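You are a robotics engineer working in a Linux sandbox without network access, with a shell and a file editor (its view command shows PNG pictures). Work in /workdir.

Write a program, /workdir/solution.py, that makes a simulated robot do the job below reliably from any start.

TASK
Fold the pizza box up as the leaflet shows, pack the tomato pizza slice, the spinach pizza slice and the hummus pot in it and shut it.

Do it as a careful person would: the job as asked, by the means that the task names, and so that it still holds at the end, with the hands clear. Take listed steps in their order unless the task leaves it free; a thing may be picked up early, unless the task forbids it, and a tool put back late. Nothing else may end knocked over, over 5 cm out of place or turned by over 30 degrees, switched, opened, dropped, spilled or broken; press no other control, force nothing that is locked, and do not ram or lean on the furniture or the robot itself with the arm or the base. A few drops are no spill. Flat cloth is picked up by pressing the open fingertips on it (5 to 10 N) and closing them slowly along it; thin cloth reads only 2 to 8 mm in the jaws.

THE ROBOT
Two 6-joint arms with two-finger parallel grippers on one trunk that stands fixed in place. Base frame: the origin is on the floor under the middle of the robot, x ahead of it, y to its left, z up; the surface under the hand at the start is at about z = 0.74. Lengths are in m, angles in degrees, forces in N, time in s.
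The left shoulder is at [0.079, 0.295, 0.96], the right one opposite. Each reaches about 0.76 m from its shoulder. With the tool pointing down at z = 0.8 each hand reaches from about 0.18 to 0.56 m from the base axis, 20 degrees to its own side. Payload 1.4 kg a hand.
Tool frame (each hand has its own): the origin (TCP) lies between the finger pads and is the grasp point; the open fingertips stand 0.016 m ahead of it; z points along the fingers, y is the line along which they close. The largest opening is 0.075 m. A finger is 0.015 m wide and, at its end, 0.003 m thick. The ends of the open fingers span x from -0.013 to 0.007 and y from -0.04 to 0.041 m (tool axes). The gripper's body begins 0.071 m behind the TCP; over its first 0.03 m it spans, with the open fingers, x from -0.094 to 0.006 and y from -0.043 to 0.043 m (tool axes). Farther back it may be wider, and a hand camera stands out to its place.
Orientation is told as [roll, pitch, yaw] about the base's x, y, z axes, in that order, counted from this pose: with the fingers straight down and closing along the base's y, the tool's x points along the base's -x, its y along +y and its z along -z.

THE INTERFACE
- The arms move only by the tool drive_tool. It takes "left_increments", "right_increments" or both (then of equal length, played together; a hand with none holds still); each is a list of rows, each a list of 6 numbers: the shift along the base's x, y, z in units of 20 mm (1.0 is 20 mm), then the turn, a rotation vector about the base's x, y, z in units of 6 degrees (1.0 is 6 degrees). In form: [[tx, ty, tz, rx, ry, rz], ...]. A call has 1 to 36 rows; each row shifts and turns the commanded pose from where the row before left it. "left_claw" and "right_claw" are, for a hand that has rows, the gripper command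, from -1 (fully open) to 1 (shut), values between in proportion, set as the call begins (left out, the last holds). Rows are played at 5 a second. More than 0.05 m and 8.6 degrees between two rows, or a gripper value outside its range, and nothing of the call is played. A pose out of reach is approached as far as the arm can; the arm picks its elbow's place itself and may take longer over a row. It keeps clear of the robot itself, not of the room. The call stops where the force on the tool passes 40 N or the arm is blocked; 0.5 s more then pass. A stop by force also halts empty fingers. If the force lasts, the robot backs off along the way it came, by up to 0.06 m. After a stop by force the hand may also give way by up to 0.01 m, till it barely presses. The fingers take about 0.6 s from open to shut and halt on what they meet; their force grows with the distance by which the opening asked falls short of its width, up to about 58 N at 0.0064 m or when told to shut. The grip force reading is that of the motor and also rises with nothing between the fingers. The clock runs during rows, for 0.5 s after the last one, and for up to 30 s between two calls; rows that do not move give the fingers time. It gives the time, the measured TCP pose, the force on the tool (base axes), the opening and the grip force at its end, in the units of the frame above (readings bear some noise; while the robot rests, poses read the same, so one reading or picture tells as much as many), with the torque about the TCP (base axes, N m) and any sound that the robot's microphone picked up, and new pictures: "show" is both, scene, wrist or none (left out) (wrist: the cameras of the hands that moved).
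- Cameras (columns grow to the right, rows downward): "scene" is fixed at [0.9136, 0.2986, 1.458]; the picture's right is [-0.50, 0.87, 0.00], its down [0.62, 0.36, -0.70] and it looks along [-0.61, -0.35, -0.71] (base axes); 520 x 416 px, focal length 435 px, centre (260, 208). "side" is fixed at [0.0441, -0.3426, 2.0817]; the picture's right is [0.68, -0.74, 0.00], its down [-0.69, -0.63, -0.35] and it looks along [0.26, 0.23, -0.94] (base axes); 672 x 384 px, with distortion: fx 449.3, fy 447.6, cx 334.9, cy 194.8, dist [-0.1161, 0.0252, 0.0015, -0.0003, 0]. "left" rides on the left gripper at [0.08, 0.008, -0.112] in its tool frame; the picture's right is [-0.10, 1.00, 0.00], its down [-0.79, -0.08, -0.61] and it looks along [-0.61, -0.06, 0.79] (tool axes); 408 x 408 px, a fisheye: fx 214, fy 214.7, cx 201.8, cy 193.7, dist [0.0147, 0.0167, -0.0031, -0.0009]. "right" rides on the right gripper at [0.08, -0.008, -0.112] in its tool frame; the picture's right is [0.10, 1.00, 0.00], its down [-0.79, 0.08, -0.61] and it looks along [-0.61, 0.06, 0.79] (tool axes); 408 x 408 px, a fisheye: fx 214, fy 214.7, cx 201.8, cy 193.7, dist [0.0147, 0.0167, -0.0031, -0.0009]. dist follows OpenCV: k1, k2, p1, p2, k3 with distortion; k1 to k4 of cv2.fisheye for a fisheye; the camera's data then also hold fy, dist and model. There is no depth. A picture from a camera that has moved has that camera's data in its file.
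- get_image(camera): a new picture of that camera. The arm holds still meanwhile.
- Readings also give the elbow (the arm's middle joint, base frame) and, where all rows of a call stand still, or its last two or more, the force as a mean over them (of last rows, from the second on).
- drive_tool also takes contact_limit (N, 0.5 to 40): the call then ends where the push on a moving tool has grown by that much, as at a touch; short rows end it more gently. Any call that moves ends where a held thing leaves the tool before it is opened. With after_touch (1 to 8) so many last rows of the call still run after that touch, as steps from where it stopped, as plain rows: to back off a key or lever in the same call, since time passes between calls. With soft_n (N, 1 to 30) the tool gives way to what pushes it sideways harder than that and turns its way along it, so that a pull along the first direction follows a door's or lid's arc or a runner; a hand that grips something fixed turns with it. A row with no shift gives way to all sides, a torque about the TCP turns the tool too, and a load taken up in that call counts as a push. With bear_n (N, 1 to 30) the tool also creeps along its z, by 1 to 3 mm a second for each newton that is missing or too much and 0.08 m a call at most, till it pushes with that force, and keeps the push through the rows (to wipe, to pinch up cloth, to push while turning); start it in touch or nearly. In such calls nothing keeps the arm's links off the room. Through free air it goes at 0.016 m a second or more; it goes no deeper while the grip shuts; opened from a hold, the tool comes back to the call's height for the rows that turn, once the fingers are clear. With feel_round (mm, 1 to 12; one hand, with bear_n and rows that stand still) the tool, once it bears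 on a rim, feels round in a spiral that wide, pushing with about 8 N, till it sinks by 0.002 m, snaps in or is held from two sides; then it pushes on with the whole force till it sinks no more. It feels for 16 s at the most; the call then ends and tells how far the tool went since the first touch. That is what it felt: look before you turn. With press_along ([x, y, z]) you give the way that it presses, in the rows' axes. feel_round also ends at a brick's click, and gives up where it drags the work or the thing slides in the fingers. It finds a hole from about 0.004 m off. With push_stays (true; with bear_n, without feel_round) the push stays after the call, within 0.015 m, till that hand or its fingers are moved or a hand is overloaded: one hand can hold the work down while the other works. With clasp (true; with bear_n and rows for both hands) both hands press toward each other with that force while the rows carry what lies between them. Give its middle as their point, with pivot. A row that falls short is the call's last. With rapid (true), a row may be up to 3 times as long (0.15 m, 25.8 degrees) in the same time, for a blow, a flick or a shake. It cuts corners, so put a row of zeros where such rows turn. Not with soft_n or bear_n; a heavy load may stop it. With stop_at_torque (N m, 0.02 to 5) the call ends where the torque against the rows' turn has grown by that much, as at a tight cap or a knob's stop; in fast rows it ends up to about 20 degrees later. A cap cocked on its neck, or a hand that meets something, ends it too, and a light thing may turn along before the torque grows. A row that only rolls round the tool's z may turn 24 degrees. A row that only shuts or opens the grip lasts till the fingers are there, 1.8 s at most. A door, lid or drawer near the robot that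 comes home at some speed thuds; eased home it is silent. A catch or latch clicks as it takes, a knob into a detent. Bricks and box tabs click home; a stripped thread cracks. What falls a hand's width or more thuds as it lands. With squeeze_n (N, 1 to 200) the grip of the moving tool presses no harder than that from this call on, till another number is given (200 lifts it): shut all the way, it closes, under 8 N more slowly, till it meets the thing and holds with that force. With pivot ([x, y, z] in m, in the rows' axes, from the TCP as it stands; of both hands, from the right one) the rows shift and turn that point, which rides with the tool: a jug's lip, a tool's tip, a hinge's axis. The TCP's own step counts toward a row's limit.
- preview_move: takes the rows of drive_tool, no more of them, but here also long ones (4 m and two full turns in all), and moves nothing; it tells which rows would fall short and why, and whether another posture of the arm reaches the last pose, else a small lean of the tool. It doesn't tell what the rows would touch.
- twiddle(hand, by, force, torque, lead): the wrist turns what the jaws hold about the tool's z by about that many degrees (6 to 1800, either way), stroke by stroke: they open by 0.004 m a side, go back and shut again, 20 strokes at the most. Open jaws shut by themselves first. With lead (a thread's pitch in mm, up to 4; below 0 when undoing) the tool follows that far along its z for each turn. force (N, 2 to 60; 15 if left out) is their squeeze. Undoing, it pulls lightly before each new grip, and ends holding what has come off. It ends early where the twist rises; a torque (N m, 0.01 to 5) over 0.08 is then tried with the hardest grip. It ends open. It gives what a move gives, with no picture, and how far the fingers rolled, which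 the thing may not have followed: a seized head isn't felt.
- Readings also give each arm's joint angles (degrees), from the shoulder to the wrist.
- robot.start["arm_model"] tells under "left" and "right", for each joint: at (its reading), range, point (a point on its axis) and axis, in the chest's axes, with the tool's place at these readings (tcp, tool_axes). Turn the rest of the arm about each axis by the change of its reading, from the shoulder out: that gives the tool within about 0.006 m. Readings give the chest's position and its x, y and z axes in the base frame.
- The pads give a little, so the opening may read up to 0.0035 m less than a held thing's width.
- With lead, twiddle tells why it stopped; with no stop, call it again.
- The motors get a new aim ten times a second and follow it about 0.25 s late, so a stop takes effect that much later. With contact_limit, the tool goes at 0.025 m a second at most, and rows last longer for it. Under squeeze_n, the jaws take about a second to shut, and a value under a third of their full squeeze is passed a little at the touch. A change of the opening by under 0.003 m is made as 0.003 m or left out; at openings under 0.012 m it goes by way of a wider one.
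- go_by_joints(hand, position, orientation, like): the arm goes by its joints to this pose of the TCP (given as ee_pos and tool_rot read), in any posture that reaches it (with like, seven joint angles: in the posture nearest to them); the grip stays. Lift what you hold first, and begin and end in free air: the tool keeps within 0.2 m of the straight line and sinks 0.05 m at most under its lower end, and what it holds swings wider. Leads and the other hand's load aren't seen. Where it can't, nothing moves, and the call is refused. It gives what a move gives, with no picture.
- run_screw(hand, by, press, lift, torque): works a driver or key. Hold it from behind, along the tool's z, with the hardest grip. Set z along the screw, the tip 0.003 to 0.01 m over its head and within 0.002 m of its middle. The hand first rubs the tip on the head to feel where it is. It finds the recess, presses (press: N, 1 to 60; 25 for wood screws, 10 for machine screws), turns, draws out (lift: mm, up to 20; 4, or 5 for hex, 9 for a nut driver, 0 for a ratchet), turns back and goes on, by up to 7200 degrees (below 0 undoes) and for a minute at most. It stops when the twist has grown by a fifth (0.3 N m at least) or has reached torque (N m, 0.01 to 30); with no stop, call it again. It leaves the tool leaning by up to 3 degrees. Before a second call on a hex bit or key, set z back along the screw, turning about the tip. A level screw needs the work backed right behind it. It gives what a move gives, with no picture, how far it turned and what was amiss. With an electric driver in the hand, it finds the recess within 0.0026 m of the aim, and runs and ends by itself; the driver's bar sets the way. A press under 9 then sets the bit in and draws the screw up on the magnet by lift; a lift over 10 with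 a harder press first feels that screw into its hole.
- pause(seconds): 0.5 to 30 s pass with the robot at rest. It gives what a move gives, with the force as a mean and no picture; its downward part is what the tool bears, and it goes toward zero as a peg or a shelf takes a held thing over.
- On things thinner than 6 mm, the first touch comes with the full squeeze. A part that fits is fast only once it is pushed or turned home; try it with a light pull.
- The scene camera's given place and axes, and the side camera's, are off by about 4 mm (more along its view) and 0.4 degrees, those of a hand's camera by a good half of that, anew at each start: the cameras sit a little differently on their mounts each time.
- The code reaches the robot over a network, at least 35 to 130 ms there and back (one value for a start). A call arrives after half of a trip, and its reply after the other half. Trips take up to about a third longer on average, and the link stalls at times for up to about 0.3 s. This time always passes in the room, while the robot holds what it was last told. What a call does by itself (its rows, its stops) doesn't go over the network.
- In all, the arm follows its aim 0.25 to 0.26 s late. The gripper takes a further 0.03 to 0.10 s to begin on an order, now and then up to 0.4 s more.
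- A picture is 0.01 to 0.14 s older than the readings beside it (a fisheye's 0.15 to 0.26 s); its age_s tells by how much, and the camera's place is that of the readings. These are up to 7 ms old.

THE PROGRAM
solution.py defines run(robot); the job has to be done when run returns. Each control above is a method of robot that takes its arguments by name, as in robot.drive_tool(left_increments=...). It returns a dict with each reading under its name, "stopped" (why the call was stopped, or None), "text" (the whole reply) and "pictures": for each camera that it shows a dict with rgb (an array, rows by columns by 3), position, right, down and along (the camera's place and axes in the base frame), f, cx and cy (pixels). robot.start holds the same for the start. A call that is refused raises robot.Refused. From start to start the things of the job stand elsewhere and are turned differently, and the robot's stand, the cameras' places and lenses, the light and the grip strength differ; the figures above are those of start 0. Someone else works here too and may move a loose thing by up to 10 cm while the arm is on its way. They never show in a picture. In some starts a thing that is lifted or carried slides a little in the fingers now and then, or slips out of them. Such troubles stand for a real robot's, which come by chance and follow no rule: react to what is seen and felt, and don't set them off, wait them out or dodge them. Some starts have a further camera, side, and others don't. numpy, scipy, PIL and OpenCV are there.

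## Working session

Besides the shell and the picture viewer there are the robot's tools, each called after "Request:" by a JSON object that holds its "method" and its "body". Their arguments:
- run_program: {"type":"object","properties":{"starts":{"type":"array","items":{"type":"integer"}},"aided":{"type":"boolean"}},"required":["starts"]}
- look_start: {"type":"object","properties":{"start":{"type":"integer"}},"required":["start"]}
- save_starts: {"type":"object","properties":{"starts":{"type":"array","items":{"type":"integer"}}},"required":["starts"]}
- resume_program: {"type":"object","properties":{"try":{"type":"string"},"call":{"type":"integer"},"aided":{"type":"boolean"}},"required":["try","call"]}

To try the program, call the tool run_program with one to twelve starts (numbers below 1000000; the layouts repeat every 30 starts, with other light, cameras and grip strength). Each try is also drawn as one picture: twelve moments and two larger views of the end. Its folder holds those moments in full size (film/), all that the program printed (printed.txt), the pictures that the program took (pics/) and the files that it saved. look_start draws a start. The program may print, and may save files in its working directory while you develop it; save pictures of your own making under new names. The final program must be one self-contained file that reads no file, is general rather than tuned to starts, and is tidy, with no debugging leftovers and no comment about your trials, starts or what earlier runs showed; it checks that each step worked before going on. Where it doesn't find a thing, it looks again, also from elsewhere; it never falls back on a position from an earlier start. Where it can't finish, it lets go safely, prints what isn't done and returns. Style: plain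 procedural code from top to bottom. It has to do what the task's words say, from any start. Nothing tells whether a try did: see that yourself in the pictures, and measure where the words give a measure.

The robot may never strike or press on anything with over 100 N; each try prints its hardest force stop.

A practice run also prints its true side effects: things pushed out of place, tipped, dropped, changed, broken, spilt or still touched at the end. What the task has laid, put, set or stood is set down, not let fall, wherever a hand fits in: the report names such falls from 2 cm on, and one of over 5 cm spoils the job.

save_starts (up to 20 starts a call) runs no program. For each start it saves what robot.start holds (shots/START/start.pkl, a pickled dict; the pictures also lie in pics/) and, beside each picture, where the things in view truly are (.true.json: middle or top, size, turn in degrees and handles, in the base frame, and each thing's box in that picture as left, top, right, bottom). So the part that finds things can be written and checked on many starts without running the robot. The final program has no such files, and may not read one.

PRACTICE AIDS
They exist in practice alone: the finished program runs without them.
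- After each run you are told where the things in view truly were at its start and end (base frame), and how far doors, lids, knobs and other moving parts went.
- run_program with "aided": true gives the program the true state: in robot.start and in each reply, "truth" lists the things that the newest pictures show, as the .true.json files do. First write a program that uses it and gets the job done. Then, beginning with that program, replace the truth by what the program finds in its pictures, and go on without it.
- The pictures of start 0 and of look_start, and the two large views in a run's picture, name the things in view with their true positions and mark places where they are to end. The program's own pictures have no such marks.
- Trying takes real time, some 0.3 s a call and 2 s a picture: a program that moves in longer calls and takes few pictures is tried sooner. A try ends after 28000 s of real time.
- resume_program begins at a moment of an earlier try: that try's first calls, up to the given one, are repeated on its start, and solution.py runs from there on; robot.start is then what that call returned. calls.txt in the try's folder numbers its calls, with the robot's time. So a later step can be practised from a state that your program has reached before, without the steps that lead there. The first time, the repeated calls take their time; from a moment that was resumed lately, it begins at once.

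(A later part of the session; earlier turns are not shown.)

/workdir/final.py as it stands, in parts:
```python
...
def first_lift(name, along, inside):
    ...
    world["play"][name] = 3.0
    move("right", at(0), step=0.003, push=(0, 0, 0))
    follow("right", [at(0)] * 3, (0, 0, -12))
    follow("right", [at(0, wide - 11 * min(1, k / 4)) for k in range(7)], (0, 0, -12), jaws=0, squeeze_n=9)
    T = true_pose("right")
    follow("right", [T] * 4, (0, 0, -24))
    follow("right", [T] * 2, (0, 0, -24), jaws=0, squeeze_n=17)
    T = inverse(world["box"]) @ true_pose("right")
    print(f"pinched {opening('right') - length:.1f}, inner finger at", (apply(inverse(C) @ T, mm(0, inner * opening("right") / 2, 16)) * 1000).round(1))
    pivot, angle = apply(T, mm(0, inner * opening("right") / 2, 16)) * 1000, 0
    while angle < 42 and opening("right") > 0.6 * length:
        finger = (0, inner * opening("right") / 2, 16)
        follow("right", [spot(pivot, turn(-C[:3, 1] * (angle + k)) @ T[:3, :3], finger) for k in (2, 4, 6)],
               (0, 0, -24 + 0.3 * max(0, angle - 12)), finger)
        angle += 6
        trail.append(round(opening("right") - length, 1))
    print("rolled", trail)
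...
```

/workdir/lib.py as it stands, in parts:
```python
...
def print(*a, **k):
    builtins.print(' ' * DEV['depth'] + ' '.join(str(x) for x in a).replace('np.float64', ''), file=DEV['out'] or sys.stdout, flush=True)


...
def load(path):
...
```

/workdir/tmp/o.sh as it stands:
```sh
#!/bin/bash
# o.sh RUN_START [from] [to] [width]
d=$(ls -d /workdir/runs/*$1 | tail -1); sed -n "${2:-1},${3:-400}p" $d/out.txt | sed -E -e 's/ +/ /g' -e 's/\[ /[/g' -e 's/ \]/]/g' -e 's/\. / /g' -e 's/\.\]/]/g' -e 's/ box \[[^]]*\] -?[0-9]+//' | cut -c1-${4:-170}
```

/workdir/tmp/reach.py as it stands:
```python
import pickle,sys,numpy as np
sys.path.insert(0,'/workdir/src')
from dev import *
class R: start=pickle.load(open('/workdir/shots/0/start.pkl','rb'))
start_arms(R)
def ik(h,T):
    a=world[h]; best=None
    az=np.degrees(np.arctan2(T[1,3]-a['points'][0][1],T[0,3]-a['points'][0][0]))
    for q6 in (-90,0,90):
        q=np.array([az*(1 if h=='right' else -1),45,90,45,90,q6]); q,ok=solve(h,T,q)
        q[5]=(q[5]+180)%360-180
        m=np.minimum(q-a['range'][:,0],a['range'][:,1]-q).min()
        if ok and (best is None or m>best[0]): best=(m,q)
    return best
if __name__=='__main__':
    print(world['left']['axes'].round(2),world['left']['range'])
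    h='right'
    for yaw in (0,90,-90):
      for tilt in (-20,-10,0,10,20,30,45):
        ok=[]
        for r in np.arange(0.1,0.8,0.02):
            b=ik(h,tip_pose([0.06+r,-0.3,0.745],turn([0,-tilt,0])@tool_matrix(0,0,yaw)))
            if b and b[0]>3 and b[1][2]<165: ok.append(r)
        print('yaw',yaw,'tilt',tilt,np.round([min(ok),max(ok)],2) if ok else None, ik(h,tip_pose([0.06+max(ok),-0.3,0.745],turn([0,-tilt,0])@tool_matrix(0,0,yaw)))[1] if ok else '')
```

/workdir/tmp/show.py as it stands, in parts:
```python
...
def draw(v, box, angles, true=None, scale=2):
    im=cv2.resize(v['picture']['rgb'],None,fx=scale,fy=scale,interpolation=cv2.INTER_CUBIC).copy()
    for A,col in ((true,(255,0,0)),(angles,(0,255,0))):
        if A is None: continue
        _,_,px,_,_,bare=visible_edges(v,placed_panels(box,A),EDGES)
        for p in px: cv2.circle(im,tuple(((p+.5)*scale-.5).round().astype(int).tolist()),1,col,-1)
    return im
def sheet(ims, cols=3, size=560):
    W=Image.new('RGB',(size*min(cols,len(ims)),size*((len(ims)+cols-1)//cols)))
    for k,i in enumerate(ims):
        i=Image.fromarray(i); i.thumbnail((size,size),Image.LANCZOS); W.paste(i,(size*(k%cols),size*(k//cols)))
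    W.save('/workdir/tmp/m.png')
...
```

```bash
cd /workdir && for k in 8 9 10 11 12 13 14 15 16 17 18; do grep -A3 "first_lift" runs/100_start$k/out.txt | grep -E "first_lift|pinched|rolled|!" | sed -E -e 's/ +/ /g' -e 's/inner finger at//' -e 's/> first_lift//' -e 's/pinched//' -e 's/rolled//' | tr '\n' ' ' | sed -E -e 's/(near|far|inner|flap)/\n\1/g' | grep . | sed -e "s/^/$k /" -e 's/, / /g' | cut -c1-110; done
```

```text
8   
8 near side 0 2   -3.8  [3.9 1.4 1.7]   [(-3.8) (-3.8) (-3.8) (-3.8) (-5.0) (-5.0) (-5.0)] 
9   
9 near side 0 2   -3.1  [ 4.4 -1.3 -1. ]   [(-3.6) (-3.9) (-3.9) (-19.4) (-49.1)]   
9 near side 0   1.2  [-0.6 0.7 0.1]   [(0.9) (0.4) (-2.6) (-3.6) (-4.9) (-4.9) (-4.9)]   
9 far side 0 2   -6.8  [ 8.6 1.5 -0.4]   [(-6.8) (-26.9)]   
9 far side 0   -2.1  [5. 1.2 1.7]   [(-2.4) (-2.9) (-3.1) (-3.4) (-4.4) (-4.6) (-4.6)]   
9 inner 0 2   -0.3  [ 0.6 -5. 1.1]   [(-0.3) (-0.6) (-0.8) (-2.8) (-2.8) (-3.1) (-3.3)]   
9 near wing -220 2   -1.6  [ 1.8 -1. -0.1]   [(-1.9) (-2.1) (-2.4) (-2.9) (-3.1) (-3.1) (-3.4)]   
9 far wing -220 2   -2.9  [5.2 1.4 0.5]  gap [-106.3 -8.8 -64. ] turn [ 0.1 16. -0.5] lead [ 0.6 2.9 11.5 1.2 
9 far wing -220   -3.1  [ 1.1 3.1 -0.5]   [(-3.1) (-3.4) (-3.4) (-3.4) (-3.4) (-3.4) (-3.4)]   
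9 flap 0 2   0.2  [ 2.5 -7.1 -2.6]   [(0.0) (-0.3) (-0.5) (-0.8) (-2.3) (-2.6) (-2.8)] 
10   
10 near side 0 2  ! Halted the box was not seen  ! Halted the box was not seen   
10 near side 0 2  ! Halted the box was not seen  ! Halted the box was not seen   
10 near side 0 2  ! Halted the box was not seen  ! Halted the box was not seen 
11   
11 near side 0 2   -3.2  [3.8 2. 0.8]   [(-3.5) (-3.8) (-3.8) (-4.4) (-4.4) (-4.4) (-4.7)]   
11 far side 0 2   -1.4  [0.7 1.6 0.9]   [(-1.4) (-1.7) (-3.2) (-3.2) (-4.4) (-4.4) (-4.4)]   
11 inner 0 2   0.9  [ 0.7 -1. 2. ]   [(0.6) (0.3) (0.3) (-0.3) (-3.0) (-3.0) (-3.3)]   
11 near wing -220 2   0.8  [ 1.5 -0.3 -0.2]   [(0.8) (0.5) (0.2) (-2.5) (-3.1) (-3.1) (-3.4)]   
11 far wing -220 2   -3.7  [ 4. 2. -0.3]   [(-3.7) (-26.5)]   
11 far wing -220   -1.0  [1.7 2. 0.3]   [(-1.3) (-1.3) (-2.2) (-35.5)]   
11 far wing -220   -4.0  [ 5.4 1.3 -0.7]   [(-4.0) (-4.0) (-4.0) (-4.0) (-4.0) (-4.0) (-4.0)]   
11 flap 0 2   -8.5  [6.9 4.8 0. ]   [(-20.8)]   
11 flap 0   1.4  [-1.9 -0.5 0.5]   [(1.1) (0.8) (-2.5) (-2.5) (-2.8) (-2.8) (-2.8)] 
12   
12 near side 0 2   0.7  [0.9 1.5 1.3]   [(0.5) (0.3) (-0.1) (-3.5) (-4.3) (-4.3) (-4.8)]   
12 far side 0 2   -2.0  [3.8 1.9 1.2]   [(-2.2) (-2.4) (-2.7) (-3.1) (-4.5) (-4.5) (-4.5)]   
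12 inner 0 2   -0.6  [-0. -1.8 1.8]   [(-0.8) (-1.0) (-1.0) (-2.3) (-2.9) (-3.1) (-3.3)]   
12 near wing -220 2   -3.6  [3.3 0.8 1.1]   [(-3.6) (-3.6) (-32.6)]   
12 near wing -220   -0.1  [-0.5 0.5 0.8]   [(-0.3) (-0.5) (-1.6) (-2.8) (-3.0) (-3.2) (-3.2)]   
12 far wing -220 2   0.4  [0.6 1.6 0.1]   [(0.3) (0.1) (-2.4) (-2.8) (-3.0) (-3.2) (-3.2)]   
12 flap 0 2   0.2  [-1.7 2.5 0.2]   [(0.0) (-0.2) (-0.6) (-1.5) (-2.5) (-2.7) (-2.9)] 
13   
13 near side 0 2  ! Halted the box was not seen  ! Halted the box was not seen   
13 near side 0 2  ! Halted the box was not seen  ! Halted the box was not seen   
13 near side 0 2  ! Halted the box was not seen  ! Halted the box was not seen 
14   
14 near side 0 2   -3.0  [3.2 1.4 0.9]   [(-3.0) (-3.0) (-3.3) (-3.3) (-4.7) (-4.7) (-4.7)]   
14 far side 0 2   -2.4  [3.4 2. 1.5]   [(-2.7) (-2.7) (-3.0) (-3.3) (-3.3) (-4.7) (-4.7)]   
14 inner 0 2   0.8  [-1. -1.8 2. ]   [(0.8) (0.5) (0.5) (-1.9) (-3.0) (-3.0) (-3.3)]   
14 near wing -220 2   0.3  [-0.4 -0.4 1.3]   [(0.0) (-0.3) (-0.6) (-2.6) (-3.2) (-3.2) (-3.2)]   
14 far wing -220 2   -0.6  [ 1.6 -0.4 -0.5]   [(-0.9) (-1.2) (-1.5) (-2.6) (-2.9) (-3.2) (-3.2)]   
14 flap 0 2   1.5  [-2.6 1.1 -0.2]   [(1.2) (0.9) (0.3) (-2.0) (-2.6) (-2.6) (-2.9)] 
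15   
15 near side 0 2   0.2  [0.3 1.1 1.5]   [(-0.1) (-0.1) (-0.5) (-3.5) (-4.6) (-4.6) (-4.6)]   
15 far side 0 2   -3.2  [3.6 2.3 1.8]  gap [-88.1 -33.7 -68.4] turn [-4.1 12.9 0.5] lead [ 1.2 3.1 12.1 -2. -2
15 far side 0   0.9  [-0. 2.4 1.9]   [(0.5) (0.2) (-3.2) (-3.5) (-3.5) (-3.9) (-3.9)]   
15 inner 0 2   -2.3  [2. 1.8 1. ]   [(-2.3) (-2.6) (-2.6) (-2.9) (-2.9) (-2.9) (-3.3)]   
15 near wing -220 2   5.0  [-4.2 0.1 2.2]   [(5.0) (4.3) (3.9) (-2.9) (-3.2) (-3.2) (-3.2)]   
15 far wing -220 2   -6.6  [7. 0.9 1. ]   [(-24.6)]   
15 far wing -220   -6.9  [6.3 0.3 0.4]   [(-40.6)]   
15 far wing -220   -6.3  [7.4 0.1 1.3]   [(-30.1)]   
15 flap 0 2   0.2  [-0.3 2.3 0.5]   [(0.2) (-0.2) (-0.5) (-1.9) (-2.6) (-2.6) (-2.9)]   
15 far wing -220 2   -3.2  [3.8 0.2 0.4]   [(-3.5) (-3.5) (-3.5) (-29.4)]   
15 far wing -220   -3.2  [4. 1.8 1.3]   [(-3.5) (-3.5) (-4.2) (-4.2) (-4.2) (-4.2) (-4.2)] 
16   
16 near side 0 2   -3.0  [ 4.1 -5.4 -1.5]   [(-3.0) (-3.9) (-3.9) (-28.8)]   
16 near side 0   -1.8  [ 1.8 -2.1 -0.7]   [(-2.1) (-2.4) (-2.7) (-3.6) (-4.7) (-4.7) (-4.7)] 
17   
17 near side 0 2   0.5  [2. 1.7 3.6]   [(0.5) (0.1) (-0.3) (-0.3) (-4.7) (-4.7) (-4.7)]   
17 far side 0 2   -2.9  [ 2.9 -0.2 3. ]   [(-3.2) (-3.2) (-3.2) (-3.2) (-4.0) (-4.3) (-4.7)]   
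17 inner 0 2   0.6  [-0.7 -0.4 3.2]   [(0.6) (0.2) (0.2) (-0.2) (-0.6) (-3.1) (-3.1)]   
17 near wing -220 2   -2.1  [2.3 1.8 3.1]   [(-2.5) (-2.5) (-2.9) (-2.9) (-35.0)]   
17 near wing -220   -1.4  [0.5 2.7 2.5]   [(-1.4) (-1.7) (-2.1) (-2.1) (-2.9) (-3.2) (-3.6)]   
17 far wing -220 2   -5.8  [5. 0.1 2.1]   [(-5.8) (-40.6)]   
17 far wing -220   -6.2  [5.7 0.4 2.4]   [(-6.2) (-33.6)]   
17 far wing -220   -1.7  [ 1.2 -0. 1.2]  gap [-97.8 -3.8 -61.4] turn [ 0.7 14.5 -0.8] lead [ 1.1 3.5 10.5 0.2 
17 flap 0 2   -0.3  [ 1.7 -4. 0.5]   [(-0.7) (-1.1) (-1.1) (-1.4) (-1.8) (-2.6) (-2.6)]   
17 far wing -220 2   -0.3  [-0.2 1.3 1.1]   [(-0.6) (-0.6) (-1.0) (-3.2) (-3.2) (-3.6) (-3.6)] 
18   
18 near side 0 2   -1.1  [1.4 2.4 1.4]   [(-1.4) (-1.7) (-2.0) (-3.2) (-4.1) (-4.1) (-4.1)]   
18 far side 0 2   -0.7  [ 1. -0.1 3. ]  gap [-86.9 -25.6 -60.4] turn [-3.6 12.5 0.9] lead [ 1.9 3. 10.9 -1.1 -
18 far side 0   -4.5  [ 2.8 -1.7 2.8]   [(-4.5) (-4.5) (-4.5) (-4.5) (-4.5) (-5.1) (-5.1)]   
18 inner 0 2   2.5  [-3.8 4.9 1.1]   [(2.2) (2.2) (1.9) (1.6) (1.2) (0.9) (0.3)]   
18 near wing -220 2   1.2  [-1.6 0.4 2.4]   [(0.9) (0.6) (0.3) (-1.2) (-3.1) (-3.1) (-3.1)]   
18 far wing -220 2   -1.9  [1.2 2.4 1.7]  gap [-99.3 -3.2 -60.2] turn [ 1.1 14.4 -1.7] lead [ 0.9 2.9 11.4 -0.
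18 far wing -220   -4.0  [1.8 1.1 0.7]  gap [-98. -5.5 -60.1] turn [ 0.9 14.6 -1.7] lead [ 0.7 3.6 10.2 0.3 -2
18 flap 0 2   -3.7  [ 5.5 -1.1 1. ]   [(-3.7) (-3.7) (-3.7) (-3.7) (-3.7) (-3.7) (-3.7)] 
```

```bash
cd /workdir && tmp/o.sh 100_start8 1 30 230; echo; tmp/o.sh 100_start10 1 22 200; echo; tmp/o.sh 100_start19 1 8 200; cat tmp/blk.py | head -30
```

```text
> survey 
 look#0 left 0.59 corr [0 1 2] err [2 -10] 0.1 
 look#1 left 0.69 corr [1 2 -6] err [1 -10] 0.3 
 food#0 tomato 3.02 err [3 -6] 0
 food#1 spinac 4.24 err [4 -8] 0
 food#2 hummus 3.13 err [4 -7]
saved 01_survey at call 10 t 11.7
> raise_near_side 
 station start 0.400 -0.135 20 cost 0, here 65
 > slide_blank 
 > press_down right -20 -25 8
 look#2 right 0.63 corr [0 -3 -2] err [2 -8] 0.4 
 look#3 right,scene,side 0.64 corr [-1 2 -0] err [2 -7] 0.1 
 > first_lift near side 0 2
 look#4 right 0.47 corr [0 -2 0] err [2 -6] 0.1 
 pinched -3.8, inner finger at [3.9 1.4 1.7]
 rolled [(-3.8), (-3.8), (-3.8), (-3.8), (-5.0), (-5.0), (-5.0)]
 > press_down left 0 60 25
 look#5 left 0.64 corr [2 3 -2] err [1 -7] 0.3 {ns: 17} 
 gap [-76.4 92 -80.1] turn [21.2 14.9 -1] lead [-0 6.4 3.8 15.2 4.3 -2.7] steps [41 0] ['brace:1151', 'lean_on:782']
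 STOPPED stopped in row 2 (left hand): the arm was blocked (hand on something outside); the command
 gap [-78.8 95.3 -83.6] turn [22 15.4 -0.8] lead [-0.1 6.6 4 15.8 4.5 -2.8] steps [37 37 37 37 0] ['brace:1151', 'lean_on:782']
 STOPPED stopped in row 5 (left hand): the arm was blocked (hand on something outside); the command
 gap [-78.4 94.8 -83.4] turn [21.9 15.3 -0.8] lead [0 6.4 4 15.7 4.5 -2.8] steps [37 37 37 37 0] ['brace:1151', 'lean_on:782']
 STOPPED stopped in row 5 (left hand): the arm was blocked (hand on something outside); the command
 ! Halted a push could not be kept up
 ! Halted a push could not be kept up
> clear_hands 
look#6 left,right,scene,side 0.70 corr [-2 -4 1] [1 3 2] err [2 -7] 0.1 
> raise_near_side 

> survey 
 look#0 left 0.64 corr [-2 1 2] err [6 -10] -0.4 
 look#1 left 0.70 corr [2 1 -5] err [5 -10] -0.2 
 food#0 tomato 2.58 err [3 -7] 3
 food#1 spinac 4.02 err [2 -6] -1
 food#2 hummus 3.84 err [6 -10]
saved 01_survey at call 10 t 12.7
> raise_near_side 
 station start 0.440 -0.148 5 cost 25, here 100
 > slide_blank 
 > press_down right -20 -25 8
 look#2 right 0.66 corr [-1 -0 2] err [5 -10] -0.1 
 look#3 right,scene,side 0.51 corr [-0 2 -1] err [3 -8] 0.4 
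 station start 0.440 -0.148 6 cost 21, here 38
 > first_lift near side 0 2
 ! Halted the box was not seen
 ! Halted the box was not seen
> clear_hands 
look#4 left,right,scene,side 0.57 corr [-1 -2 1] [1 1 -1] err [3 -7] 0.3 
> raise_near_side 
 station start 0.440 -0.148 6 cost 24, here 41
 > first_lift near side 0 2

> survey 
 ! Halted the box was not seen
Traceback (most recent call last):
 File "solution.py", line 2405, in dev_run
 script()
 ~~~~~~^^
 File "solution.py", line 2417, in script
 survey()
import sys; sys.path.insert(0,'/workdir/tmp')
from reach import *
def off(h,T,F,at=(0,0,TIP)):
    m,q=ik(h,T); J=forward(h,q)[1]; w=np.r_[F,np.cross(T[:3,:3]@at,F)]
    dq=np.degrees(J.T@w/STIFFNESS); C=forward(h,q+dq)[0]; e=pose_error(C,T)
    print('  dq',dq.round(1),'tau',(J.T@w).round(1),'dx',(e[:3]*1000).round(0),np.linalg.norm(e[:3]*1000).round(0),'rot',np.degrees(np.linalg.norm(e[3:])).round(1))
world['box']=pose([0.388,-0.124,0.74],turn([0,0,5]))
print('ok hold'); off('left',tp((0,45,3),RM(-90,[-35,0,0])),[0,0,-25])
print('blocked hold'); off('left',tp((0,45,3),RM(-20,[-40,-15,0])),[0,0,-25])
for a in (30,36,42): print('roll',a); off('right',tp((89,0,3),RM(90,[0,-a,0]),(0,22,16)),[0,0,-25],(0,.022,.016))
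```

```bash
cd /workdir && python3 - <<'EOF'
import cv2,glob,numpy as np
out=[]
for run,idx in (('100_start10',None),('100_start13',None),('100_start19',None)):
    fs=sorted(glob.glob(f'runs/{run}/pics/*.png'))
    print(run,[f.split('/')[-1][:-4] for f in fs][:24])
EOF
cat tmp/show.py | head -30
```

```text
100_start10 ['000_left', '000_right', '000_scene', '000_side', '003_scene', '004_side', '005_left', '006_right', '008_left', '011_left', '015_right', '027_right', '028_scene', '029_side', '032_right', '033_scene', '034_side', '042_left', '043_right', '044_scene', '045_side', '049_right', '050_scene', '051_side']
100_start13 ['000_left', '000_right', '000_scene', '000_side', '003_scene', '004_side', '005_left', '006_right', '008_left', '011_left', '015_right', '025_right', '026_scene', '027_side', '029_right', '039_right', '040_scene', '041_side', '044_right', '045_scene', '046_side', '054_left', '055_right', '056_scene']
100_start19 ['000_left', '000_right', '000_scene', '000_side', '003_scene', '004_side', '005_left', '006_right', '008_left', '009_scene', '010_side']
"""show.py RUN k1 k2 ... : pictures of logged looks with the fitted (green) and true (red) edges"""
import sys; sys.path.insert(0,'/workdir')
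from lib import *
from PIL import Image
def draw(v, box, angles, true=None, scale=2):
    im=cv2.resize(v['picture']['rgb'],None,fx=scale,fy=scale,interpolation=cv2.INTER_CUBIC).copy()
    for A,col in ((true,(255,0,0)),(angles,(0,255,0))):
        if A is None: continue
        _,_,px,_,_,bare=visible_edges(v,placed_panels(box,A),EDGES)
        for p in px: cv2.circle(im,tuple(((p+.5)*scale-.5).round().astype(int).tolist()),1,col,-1)
    return im
def sheet(ims, cols=3, size=560):
    W=Image.new('RGB',(size*min(cols,len(ims)),size*((len(ims)+cols-1)//cols)))
    for k,i in enumerate(ims):
        i=Image.fromarray(i); i.thumbnail((size,size),Image.LANCZOS); W.paste(i,(size*(k%cols),size*(k//cols)))
    W.save('/workdir/tmp/m.png')
if __name__=='__main__':
    ims=[]
    for a in sys.argv[1:]:
        if '_' in a: L=pickle.load(open(f'/workdir/runs/{a}/log.pkl','rb')); continue
        l=L[int(a)]
        for v in l['views']: ims.append(draw(v,l['box'],l['angles'],{**l['angles'],**l['true_angles']}))
    sheet(ims)
```

```bash
cd /workdir && python3 - <<'EOF'
import sys; sys.path.insert(0,'/workdir/tmp'); sys.path.insert(0,'/workdir')
from show import *
ims=[np.array(Image.open(f'/workdir/runs/{p}.png').convert('RGB')) for p in ('100_start10/pics/032_right','100_start13/pics/044_right','100_start19/pics/008_left')]
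L=pickle.load(open('/workdir/runs/100_start8/log.pkl','rb')); l=L[4]
ims.append(draw(l['views'][0],l['box'],l['angles']))
sheet([cv2.resize(i,(816,816)) for i in ims],2,520)
EOF
```

```text
(no output)
```

View /workdir/tmp/m.png

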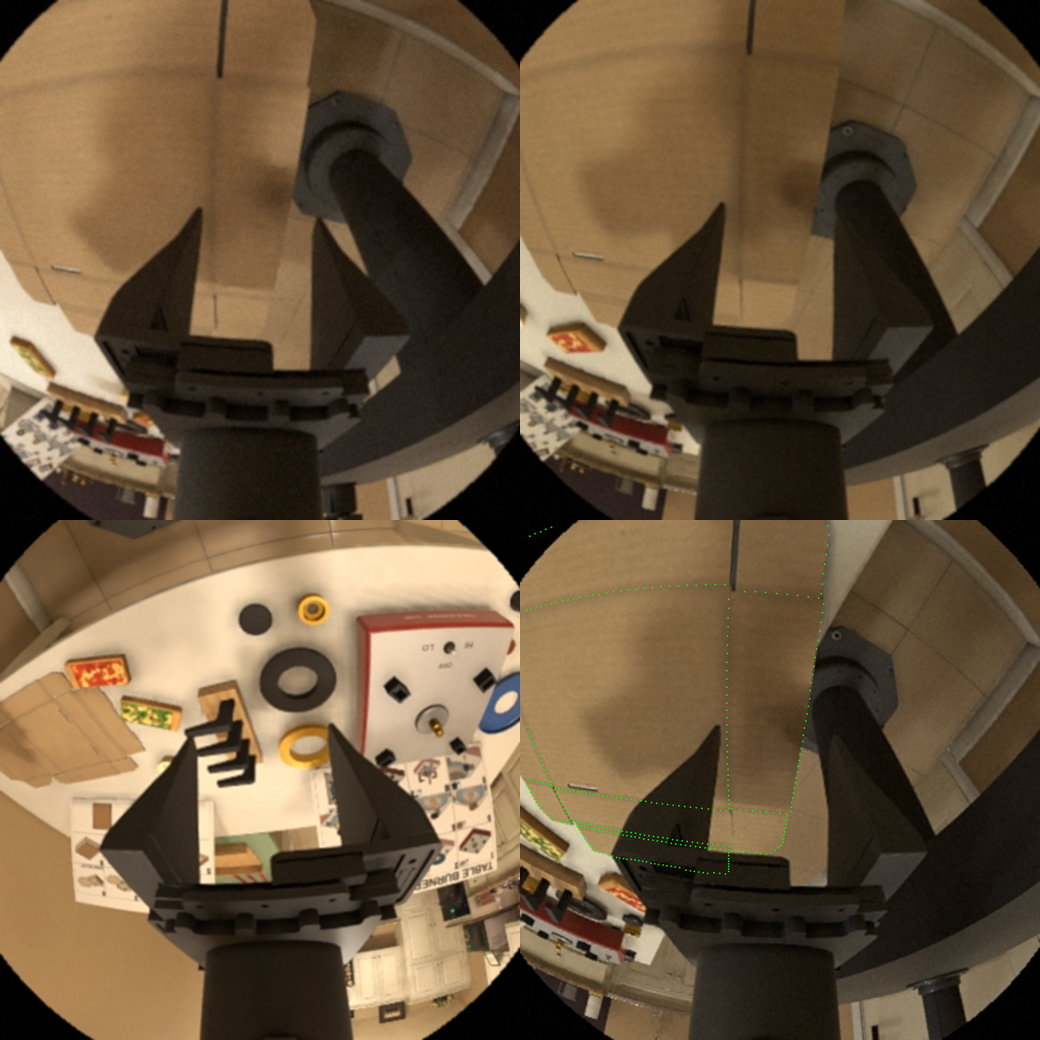

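```bash
cd /workdir && cat > tmp/blk2.py <<'EOF'
import pickle,glob,sys,numpy as np,collections
np.set_printoptions(suppress=True,precision=1,linewidth=200)
R=[]
for f in sorted(glob.glob('/workdir/runs/100_start*/drive.pkl')):
    for r in pickle.load(open(f,'rb')):
        r['run']=f.split('/')[-2][9:]; R.append(r)
def after(r): return r['gap']-r['went'][:3]*1000
B=[r for r in R if r['stopped'] and 'blocked' in r['stopped']]
def show(r):
    print(r['run'],r['hand'][0],f"gap {np.linalg.norm(after(r)):.0f} {after(r).round(0)} turn {np.linalg.norm(r['turn']):.0f} lead {r['lead']} went {np.linalg.norm(r['went'][:3])*1000:.1f}/{np.degrees(np.linalg.norm(r['went'][3:])):.1f} F {np.linalg.norm(r['force']):.0f} steps {(np.linalg.norm(r['rows'][:,:3],axis=1)*20).round(0).astype(int)} {(r['stopped'] or '')[11:17]}",r['line'][-2].split(':')[0], r['line'][-1].split(':')[0])
seen=set()
for r in B:
    key=(r['run'],r['line'][-1],r['line'][-2],len(r['rows']))
    if key not in seen: seen.add(key); show(r)
print()
N=sorted([r for r in R if not r['stopped']],key=lambda r:-np.linalg.norm(after(r)))
cnt=collections.Counter()
for r in N[:400]:
    key=(r['hand'],r['line'][-1],r['line'][-2])
    cnt[key]+=1
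    if cnt[key]<=3: show(r)
EOF
python3 tmp/blk2.py | cut -c1-190
```

```text
11 l gap 152 [-69.  97. -95.] turn 26 lead [ 0.   6.8  4.1 14.3  6.6 -2.9] went 5.1/0.9 F 2 steps [27 27  0] row 3  brace lean_on
12 l gap 155 [-57. 107. -97.] turn 27 lead [-0.1  7.8  4.4 12.7 12.3 -3.6] went 4.2/0.9 F 2 steps [34 34  0] row 3  brace lean_on
14 l gap 153 [-59. 105. -95.] turn 27 lead [-0.1  7.7  4.3 12.8 12.3 -3.5] went 3.8/0.4 F 3 steps [35 35  0] row 3  brace lean_on
14 l gap 153 [-60. 104. -95.] turn 28 lead [-0.1  7.9  4.5 13.  13.1 -3.5] went 0.9/0.6 F 4 steps [38 38 38 38  0] row 5  brace lean_on
15 l gap 151 [-77.  94. -89.] turn 26 lead [ 0.   6.6  4.  15.2  5.4 -2.8] went 4.2/0.8 F 3 steps [25 25  0] row 3  brace lean_on
15 l gap 152 [-76.  96. -90.] turn 27 lead [ 0.   6.8  4.1 15.8  5.7 -2.8] went 1.1/0.1 F 4 steps [38 38 38 38  0] row 5  brace lean_on
16 l gap 151 [ -63.   94. -100.] turn 25 lead [-0.1  7.6  4.3 11.8  9.3 -3. ] went 4.2/0.8 F 3 steps [27 27  0] row 3  brace lean_on
16 l gap 151 [ -63.   95. -100.] turn 26 lead [-0.   7.8  4.4 12.2  9.8 -3. ] went 0.4/0.2 F 2 steps [38 38 38 38  0] row 5  brace lean_on
17 l gap 151 [-69.  92. -98.] turn 25 lead [ 0.   7.   3.8 13.8  6.3 -2.7] went 5.0/1.0 F 3 steps [26 26  0] row 3  brace lean_on
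17 l gap 151 [-69.  93. -97.] turn 26 lead [ 0.   7.1  4.1 14.3  6.7 -2.8] went 0.7/0.1 F 3 steps [38 38 38 38  0] row 5  brace lean_on
17 r gap 122 [-102.   -4.  -66.] turn 15 lead [ 1.1  3.5 10.5  0.2 -2.8  2.7] went 6.9/7.6 F 2 steps [2 2 1 1 0] row 5  start_panel first_lift
18 l gap 153 [ -64.   92. -104.] turn 26 lead [-0.   8.   4.6 10.9 11.9 -3.4] went 4.2/0.9 F 3 steps [33 33  0] row 3  brace lean_on
18 r gap 116 [-91. -27. -66.] turn 13 lead [ 1.9  3.  10.9 -1.1 -2.7  1.8] went 7.3/7.8 F 1 steps [2 2 1 1 0] row 5  start_panel first_lift
8 l gap 149 [-79.  95. -83.] turn 26 lead [-0.   6.4  3.8 15.2  4.3 -2.7] went 4.7/1.0 F 2 steps [41  0] row 2  brace lean_on
8 l gap 149 [-78.  95. -84.] turn 27 lead [-0.1  6.6  4.  15.8  4.5 -2.8] went 0.7/0.3 F 3 steps [37 37 37 37  0] row 5  brace lean_on
8 l gap 148 [-78.  95. -81.] turn 26 lead [-0.1  6.4  3.9 15.1  4.5 -2.6] went 4.7/0.6 F 1 steps [27 27  0] row 3  brace lean_on
9 l gap 151 [ -60.   90. -106.] turn 25 lead [ 0.   8.2  4.5 10.  11.8 -3.2] went 3.1/0.5 F 2 steps [33 33  0] row 3  brace lean_on
9 l gap 153 [ -61.   92. -107.] turn 26 lead [ 0.1  8.4  4.7 10.4 12.4 -3.2] went 0.9/0.4 F 3 steps [38 38 38 38  0] row 5  brace lean_on
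9 r gap 133 [-110.   -7.  -74.] turn 16 lead [ 0.6  2.9 11.5  1.2 -2.7  2. ] went 10.8/7.9 F 1 steps [3 4 3 2 0] row 5  start_panel first_lift

12 l gap 144 [-53.  91. -98.] turn 26 lead [-0.   8.6  4.6  9.  14.  -3.7] went 6.8/1.1 F 23 steps [36 36  0]  brace lean_on
18 l gap 144 [-60.  86. -98.] turn 23 lead [ 0.8  9.4  5.2  7.3  8.5 -2.3] went 5.1/0.7 F 26 steps [38  0]  brace lean_on
15 l gap 143 [-61.  88. -96.] turn 23 lead [ 0.7  9.3  5.2  7.   8.7 -2.1] went 2.7/0.4 F 26 steps [20  0]  brace lean_on
14 r gap 132 [-102.  -13.  -83.] turn 18 lead [ 0.8  6.9  9.4  1.2 -1.2  2. ] went 4.0/6.1 F 22 steps [14  5  1  1  0]  start_panel first_lift
12 r gap 130 [-99. -18. -83.] turn 17 lead [ 0.6  6.8  9.2  1.4 -1.1  1.9] went 4.0/5.8 F 22 steps [14  5  1  1  0]  start_panel first_lift
18 r gap 127 [-106.   -8.  -69.] turn 24 lead [-0.2  7.3  4.2 12.5 -4.   3.5] went 13.1/2.1 F 27 steps [ 7 25 25 40 23 23  0]  start_panel first_lift
8 l gap 104 [-53.  63. -63.] turn 19 lead [ 0.   4.9  3.  11.   3.  -1.9] went 6.2/1.3 F 14 steps [ 4 33 21 22 23  0]  raise_side press_down
15 l gap 97 [-48.  56. -63.] turn 18 lead [ 0.2  4.9  2.8  9.7  3.4 -1.8] went 5.9/0.9 F 13 steps [ 5 28 22 23 23  0]  raise_side press_down
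17 l gap 95 [-41.  55. -66.] turn 18 lead [ 0.3  5.4  2.6  9.5  4.4 -1.8] went 12.0/1.9 F 13 steps [ 3 31 23 24 24  0]  raise_side press_down
17 r gap 92 [-48.   3. -78.] turn 11 lead [ 0.4  7.9  3.8 -3.  -6.5  0.4] went 1.3/0.1 F 24 steps [3 2 0 0]  start_panel first_lift
17 r gap 91 [-49.  -1. -77.] turn 11 lead [-0.   8.1  3.8 -2.4 -5.9 -0.3] went 2.5/0.3 F 22 steps [ 4 12 12 12 12  0]  start_panel first_lift
15 r gap 90 [-47.  -6. -76.] turn 11 lead [ 0.1  8.1  3.7 -2.5 -5.8 -0.2] went 4.3/0.5 F 24 steps [ 4 12 12 12 12  0]  start_panel first_lift
11 r gap 89 [-54.   9. -70.] turn 13 lead [-0.   8.4  1.9  0.6 -6.7 -0.1] went 1.3/0.2 F 24 steps [9 1 0 0]  start_panel first_lift
11 r gap 88 [-54.   9. -69.] turn 13 lead [ 0.   8.3  1.9  0.4 -6.8 -0.1] went 1.6/0.2 F 24 steps [9 1 0 0]  start_panel first_lift
12 r gap 87 [-44.  -7. -75.] turn 10 lead [ 0.   7.7  3.9 -3.2 -5.5 -0.2] went 3.8/0.3 F 23 steps [ 4 12 12 12 12  0]  start_panel first_lift
15 r gap 79 [-68. -26. -30.] turn 18 lead [0.2 4.6 3.1 7.8 3.1 3. ] went 1.7/0.2 F 14 steps [10  6  2  3  0]  sweep go
9 r gap 79 [69.  6. 37.] turn 16 lead [-0.9 -2.7 -3.3 -9.2  2.5 -2.7] went 3.5/0.5 F 10 steps [ 8 11 12 14  0]  sweep go
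15 r gap 79 [-67. -26. -31.] turn 17 lead [0.2 4.6 3.2 7.6 3.2 3. ] went 0.9/0.2 F 15 steps [4 5 3 3 0]  sweep go
18 l gap 78 [-26.  32. -67.] turn 10 lead [ 0.   6.3  4.9 -1.5 -0.2  0.1] went 2.0/0.2 F 21 steps [5 8 9 8 8 0]  fold_front seat
9 l gap 77 [-17.  24. -71.] turn 10 lead [-0.6 10.2 -2.4  2.  -2.1 -0.7] went 2.3/0.7 F 23 steps [ 8 11  5  6  6  0]  fold_front seat
9 l gap 76 [-23.  43. -59.] turn 12 lead [-0.1  5.2  2.9  3.1  5.5 -1.5] went 5.8/1.0 F 13 steps [ 7 29 14 15 16  0]  raise_lid_parts press_down
9 l gap 76 [-24.  42. -59.] turn 12 lead [ 0.1  5.4  2.7  3.2  5.4 -1.2] went 6.6/1.1 F 13 steps [ 9 30 14 15 16  0]  raise_lid_parts press_down
12 l gap 76 [-18.  25. -70.] turn 10 lead [-0.7 10.1 -2.4  2.5 -2.  -0.9] went 2.3/0.9 F 22 steps [7 8 6 6 6 0]  fold_front seat
9 l gap 75 [-22.  42. -58.] turn 12 lead [-0.2  4.9  3.2  2.1  5.5 -1.2] went 5.0/0.5 F 14 steps [ 8 27 15 16 17  0]  raise_lid_parts press_down
```

```bash
cd /workdir && cat >> tmp/blk2.py <<'EOF'
print('----')
for r in N[:60:3]:
    if r['hand']=='left': show(r)
print()
for r in sorted([r for r in N if r['hand']=='right'],key=lambda r:-abs(r['lead'][2]))[:12]: show(r)
EOF
python3 tmp/blk2.py | sed -n '/----/,$p' | cut -c1-170; python3 - <<'EOF'
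import pickle,numpy as np
np.set_printoptions(suppress=True,precision=1,linewidth=200)
D=pickle.load(open('/workdir/runs/100_start18/drive.pkl','rb'))
for i,r in enumerate(D):
    if r['stopped'] and r['hand']=='right':
        for q in D[i-3:i+1]: print(q['call'],q['lead'],np.linalg.norm(q['gap']).round(),(q['went'][:3]*1000).round(1),np.degrees(q['went'][3:]).round(1),q['force'],round(q['dt'],1))
        print(r['stopped'])
EOF
```

```text
----
12 l gap 144 [-53.  91. -98.] turn 26 lead [-0.   8.6  4.6  9.  14.  -3.7] went 6.8/1.1 F 23 steps [36 36  0]  brace lean_on
18 l gap 143 [-53.  99. -89.] turn 27 lead [ 0.   7.7  4.5 12.8 12.4 -3.5] went 6.3/0.6 F 21 steps [36 36  0]  brace lean_on
18 l gap 142 [-61.  88. -94.] turn 26 lead [-0.1  8.3  4.6 11.5 12.4 -3.5] went 11.2/2.3 F 26 steps [38 38 38 38  0]  brace lean_on
15 l gap 140 [-55.  96. -87.] turn 27 lead [-0.1  7.6  4.  12.9 11.8 -3.5] went 6.6/1.1 F 22 steps [34 34  0]  brace lean_on
15 l gap 140 [-70.  90. -80.] turn 27 lead [-0.1  6.8  4.1 15.4  6.1 -2.8] went 10.5/2.0 F 23 steps [37 37 37 37  0]  brace lean_on
11 l gap 139 [-55.  85. -95.] turn 22 lead [ 0.8  9.   4.6  7.2  8.1 -2.2] went 5.3/0.7 F 26 steps [35  0]  brace lean_on
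18 l gap 137 [-44.  84. -98.] turn 22 lead [-0.   9.4  5.   5.2 11.3 -2.3] went 6.8/1.1 F 24 steps [36 36  0]  brace lean_on
9 l gap 136 [-42.  85. -98.] turn 22 lead [ 0.1  9.   4.9  5.5 11.2 -2.4] went 6.4/1.1 F 24 steps [34 34  0]  brace lean_on
9 l gap 135 [-40.  85. -98.] turn 22 lead [ 0.1  9.2  4.6  5.6 11.2 -2.4] went 6.6/0.9 F 24 steps [33 33  0]  brace lean_on
18 l gap 133 [ -28.   83. -101.] turn 20 lead [-0.8  9.   4.1  2.1 13.1 -2.3] went 2.6/0.5 F 25 steps [19  0]  brace lean_on
14 l gap 132 [-42.  82. -96.] turn 22 lead [-0.   9.   4.8  5.1 10.7 -2.2] went 6.4/1.5 F 27 steps [36 36  0]  brace lean_on
17 l gap 131 [-40.  83. -94.] turn 21 lead [-0.1  9.2  4.5  5.1 10.7 -2.3] went 7.4/0.9 F 25 steps [37 37  0]  brace lean_on
12 l gap 129 [-26.  82. -97.] turn 20 lead [-0.7  8.6  4.   2.2 13.  -2.3] went 3.6/0.4 F 27 steps [18  0]  brace lean_on
14 l gap 129 [-26.  80. -97.] turn 19 lead [-0.8  8.6  4.   1.9 12.6 -2.2] went 3.4/0.3 F 27 steps [19  0]  brace lean_on
9 l gap 127 [-40.  72. -97.] turn 18 lead [ 0.5  8.8  4.2  2.6  9.5 -1.9] went 3.9/0.5 F 25 steps [24  0]  brace lean_on
11 l gap 126 [-38.  72. -97.] turn 18 lead [ 0.3  8.8  4.   2.6  9.9 -1.9] went 2.3/0.5 F 25 steps [25  0]  brace lean_on

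17 r gap 9 [-2. -1. -9.] turn 43 lead [ -4.9  27.  -77.8  92.3 -13.7  -0.9] went 54.4/41.8 F 14 steps [ 1 15 16 14 13  7  6  6  6  5  5  5  3  1  1  0]  first_lift move
17 r gap 14 [ -6.  -2. -13.] turn 30 lead [ 13.5  58.7 -76.5  25.4  27.3  12.8] went 209.4/28.7 F 2 steps [ 8  6 28 28 28 27 27 27 26 32 26 15  8  4  0]  approach move
15 r gap 5 [-0. -5. -2.] turn 2 lead [  9.6 -47.6  75.8 -29.5   1.2   9.8] went 214.8/1.7 F 4 steps [11 18 17 27 27 27 27 27 27 27 27 18  5  2  0]  approach move
15 r gap 14 [ -5.  -3. -13.] turn 29 lead [ 14.4  57.6 -74.5  23.4  27.7  14.1] went 212.6/28.1 F 1 steps [ 9  7 28 28 28 28 28 28 28 33 26 14  8  4  0]  approach move
15 r gap 6 [ 4. -3. -4.] turn 45 lead [ -6.7  24.5 -73.7  91.9 -15.4  -1.5] went 40.9/44.4 F 13 steps [ 5 15 15 14 13  7  6  6  6  6  6  6  3  2  1  0]  first_lift move
11 r gap 15 [ -6.  -4. -14.] turn 29 lead [ 12.5  57.9 -72.1  23.4  27.   11.3] went 211.4/27.6 F 3 steps [ 8  7 28 28 28 28 28 28 28 33 26 14  8  4  0]  approach move
9 r gap 15 [ -5.  -3. -14.] turn 6 lead [ -3.8  54.5 -71.5  23.   -0.4  -4.1] went 236.7/4.5 F 3 steps [ 2 15 15 28 28 29 29 29 29 29 35 33 26 14  8  4  0]  approach move
18 r gap 15 [ -5.  -5. -13.] turn 6 lead [ -4.2  54.1 -71.4  22.9  -0.7  -4.4] went 228.5/4.3 F 3 steps [ 4 30 28 28 27 27 27 27 27 33 33 26 14  8  4  0]  approach move
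12 r gap 8 [-1. -3. -8.] turn 45 lead [ -7.5  23.2 -71.2  89.9 -18.3  -1.8] went 43.7/43.9 F 12 steps [ 6 15 15 13 12  7  6  6  6  6  6  6  3  2  1  0]  first_lift move
18 r gap 5 [ 5.  1. -3.] turn 46 lead [ -7.3  23.  -70.9  89.8 -19.2  -1.4] went 49.2/45.6 F 13 steps [ 5 15 15 14 13  7  6  6  6  6  6  6  4  2  1  0]  first_lift move
14 r gap 7 [-1. -1. -7.] turn 46 lead [ -7.2  23.  -70.7  90.5 -17.7  -1.5] went 40.1/44.4 F 13 steps [ 6 15 15 14 16  7  6  6  6  6  6  6  3  2  1  0]  first_lift move
11 r gap 13 [ -6.   1. -12.] turn 7 lead [ -4.7  54.  -70.   22.7  -0.8  -4.6] went 229.5/4.6 F 3 steps [ 4 15 16 28 28 28 28 28 28 28 31 32 26 14  8  4  0]  approach mov
130 [ 1.4  1.8 13.9 -7.2 -3.6  2.6] 99.0 [-3.  -1.3  0.9] [ 0.8 -5.8  0.1] [3.9, 0.9, 22.4] 1.6
131 [ 1.6  2.4 12.4 -4.  -3.2  3. ] 104.0 [-2.  -0.8  0.5] [ 0.5 -5.7  0.1] [3.9, 0.6, 19.7] 1.6
132 [ 1.8  2.7 11.7 -2.3 -3.   3.1] 108.0 [-1.4  0.1  0.2] [ 0.5 -6.1 -0. ] [4.5, 0.5, 17.1] 1.6
133 [ 1.9  3.  10.9 -1.1 -2.7  1.8] 109.0 [4.  1.9 5.8] [ 1.1 -7.7 -0.1] [0.9, 0.9, 0.2] 2.0
stopped in row 5 (right hand): the arm was blocked (hand on something outside); the commanded pose is now the measured one
518 [ 0.7  1.3 13.9 -8.  -4.4  2. ] 92.0 [-3.4 -0.5 -0.3] [ 0.6 -5.1 -0. ] [3.8, -1.4, 20.7] 1.6
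519 [ 0.8  1.9 13.7 -5.1 -4.2  2.6] 106.0 [-3. -1.  0.] [ 0.4 -5.8  0. ] [5.7, -0.9, 19.6] 1.5
520 [ 0.8  2.4 12.4 -2.4 -3.7  3. ] 112.0 [-2.2 -0.4  0.3] [ 0.4 -6.   0. ] [4.9, -1.6, 18.3] 1.6
521 [ 0.9  2.9 11.4 -0.5 -3.3  3.2] 116.0 [5.  0.4 4.7] [ 0.7 -7.2 -0.1] [1.0, -0.4, 1.8] 2.1
stopped in row 5 (right hand): the arm was blocked (hand on something outside); the commanded pose is now the measured one
540 [ 0.7  2.1 13.  -4.6 -4.2  2.7] 104.0 [-3.  -0.7  0. ] [ 0.3 -5.3  0.1] [4.6, -1.1, 22.1] 1.6
541 [ 0.7  2.2 12.6 -2.9 -3.7  3.1] 110.0 [-2.  -0.3  0.1] [ 0.2 -6.  -0. ] [3.4, -0.2, 20.2] 1.7
542 [ 0.8  2.9 11.4 -0.9 -3.5  3.3] 115.0 [-2.3 -0.7  0. ] [ 0.2 -6.1  0. ] [4.3, -0.6, 19.8] 1.6
543 [ 0.7  3.6 10.2  0.3 -2.9  3.5] 115.0 [5.2 1.1 4.5] [ 0.5 -7.3 -0. ] [0.3, 0.1, 2.0] 2.1
stopped in row 5 (right hand): the arm was blocked (hand on something outside); the commanded pose is now the measured one
```

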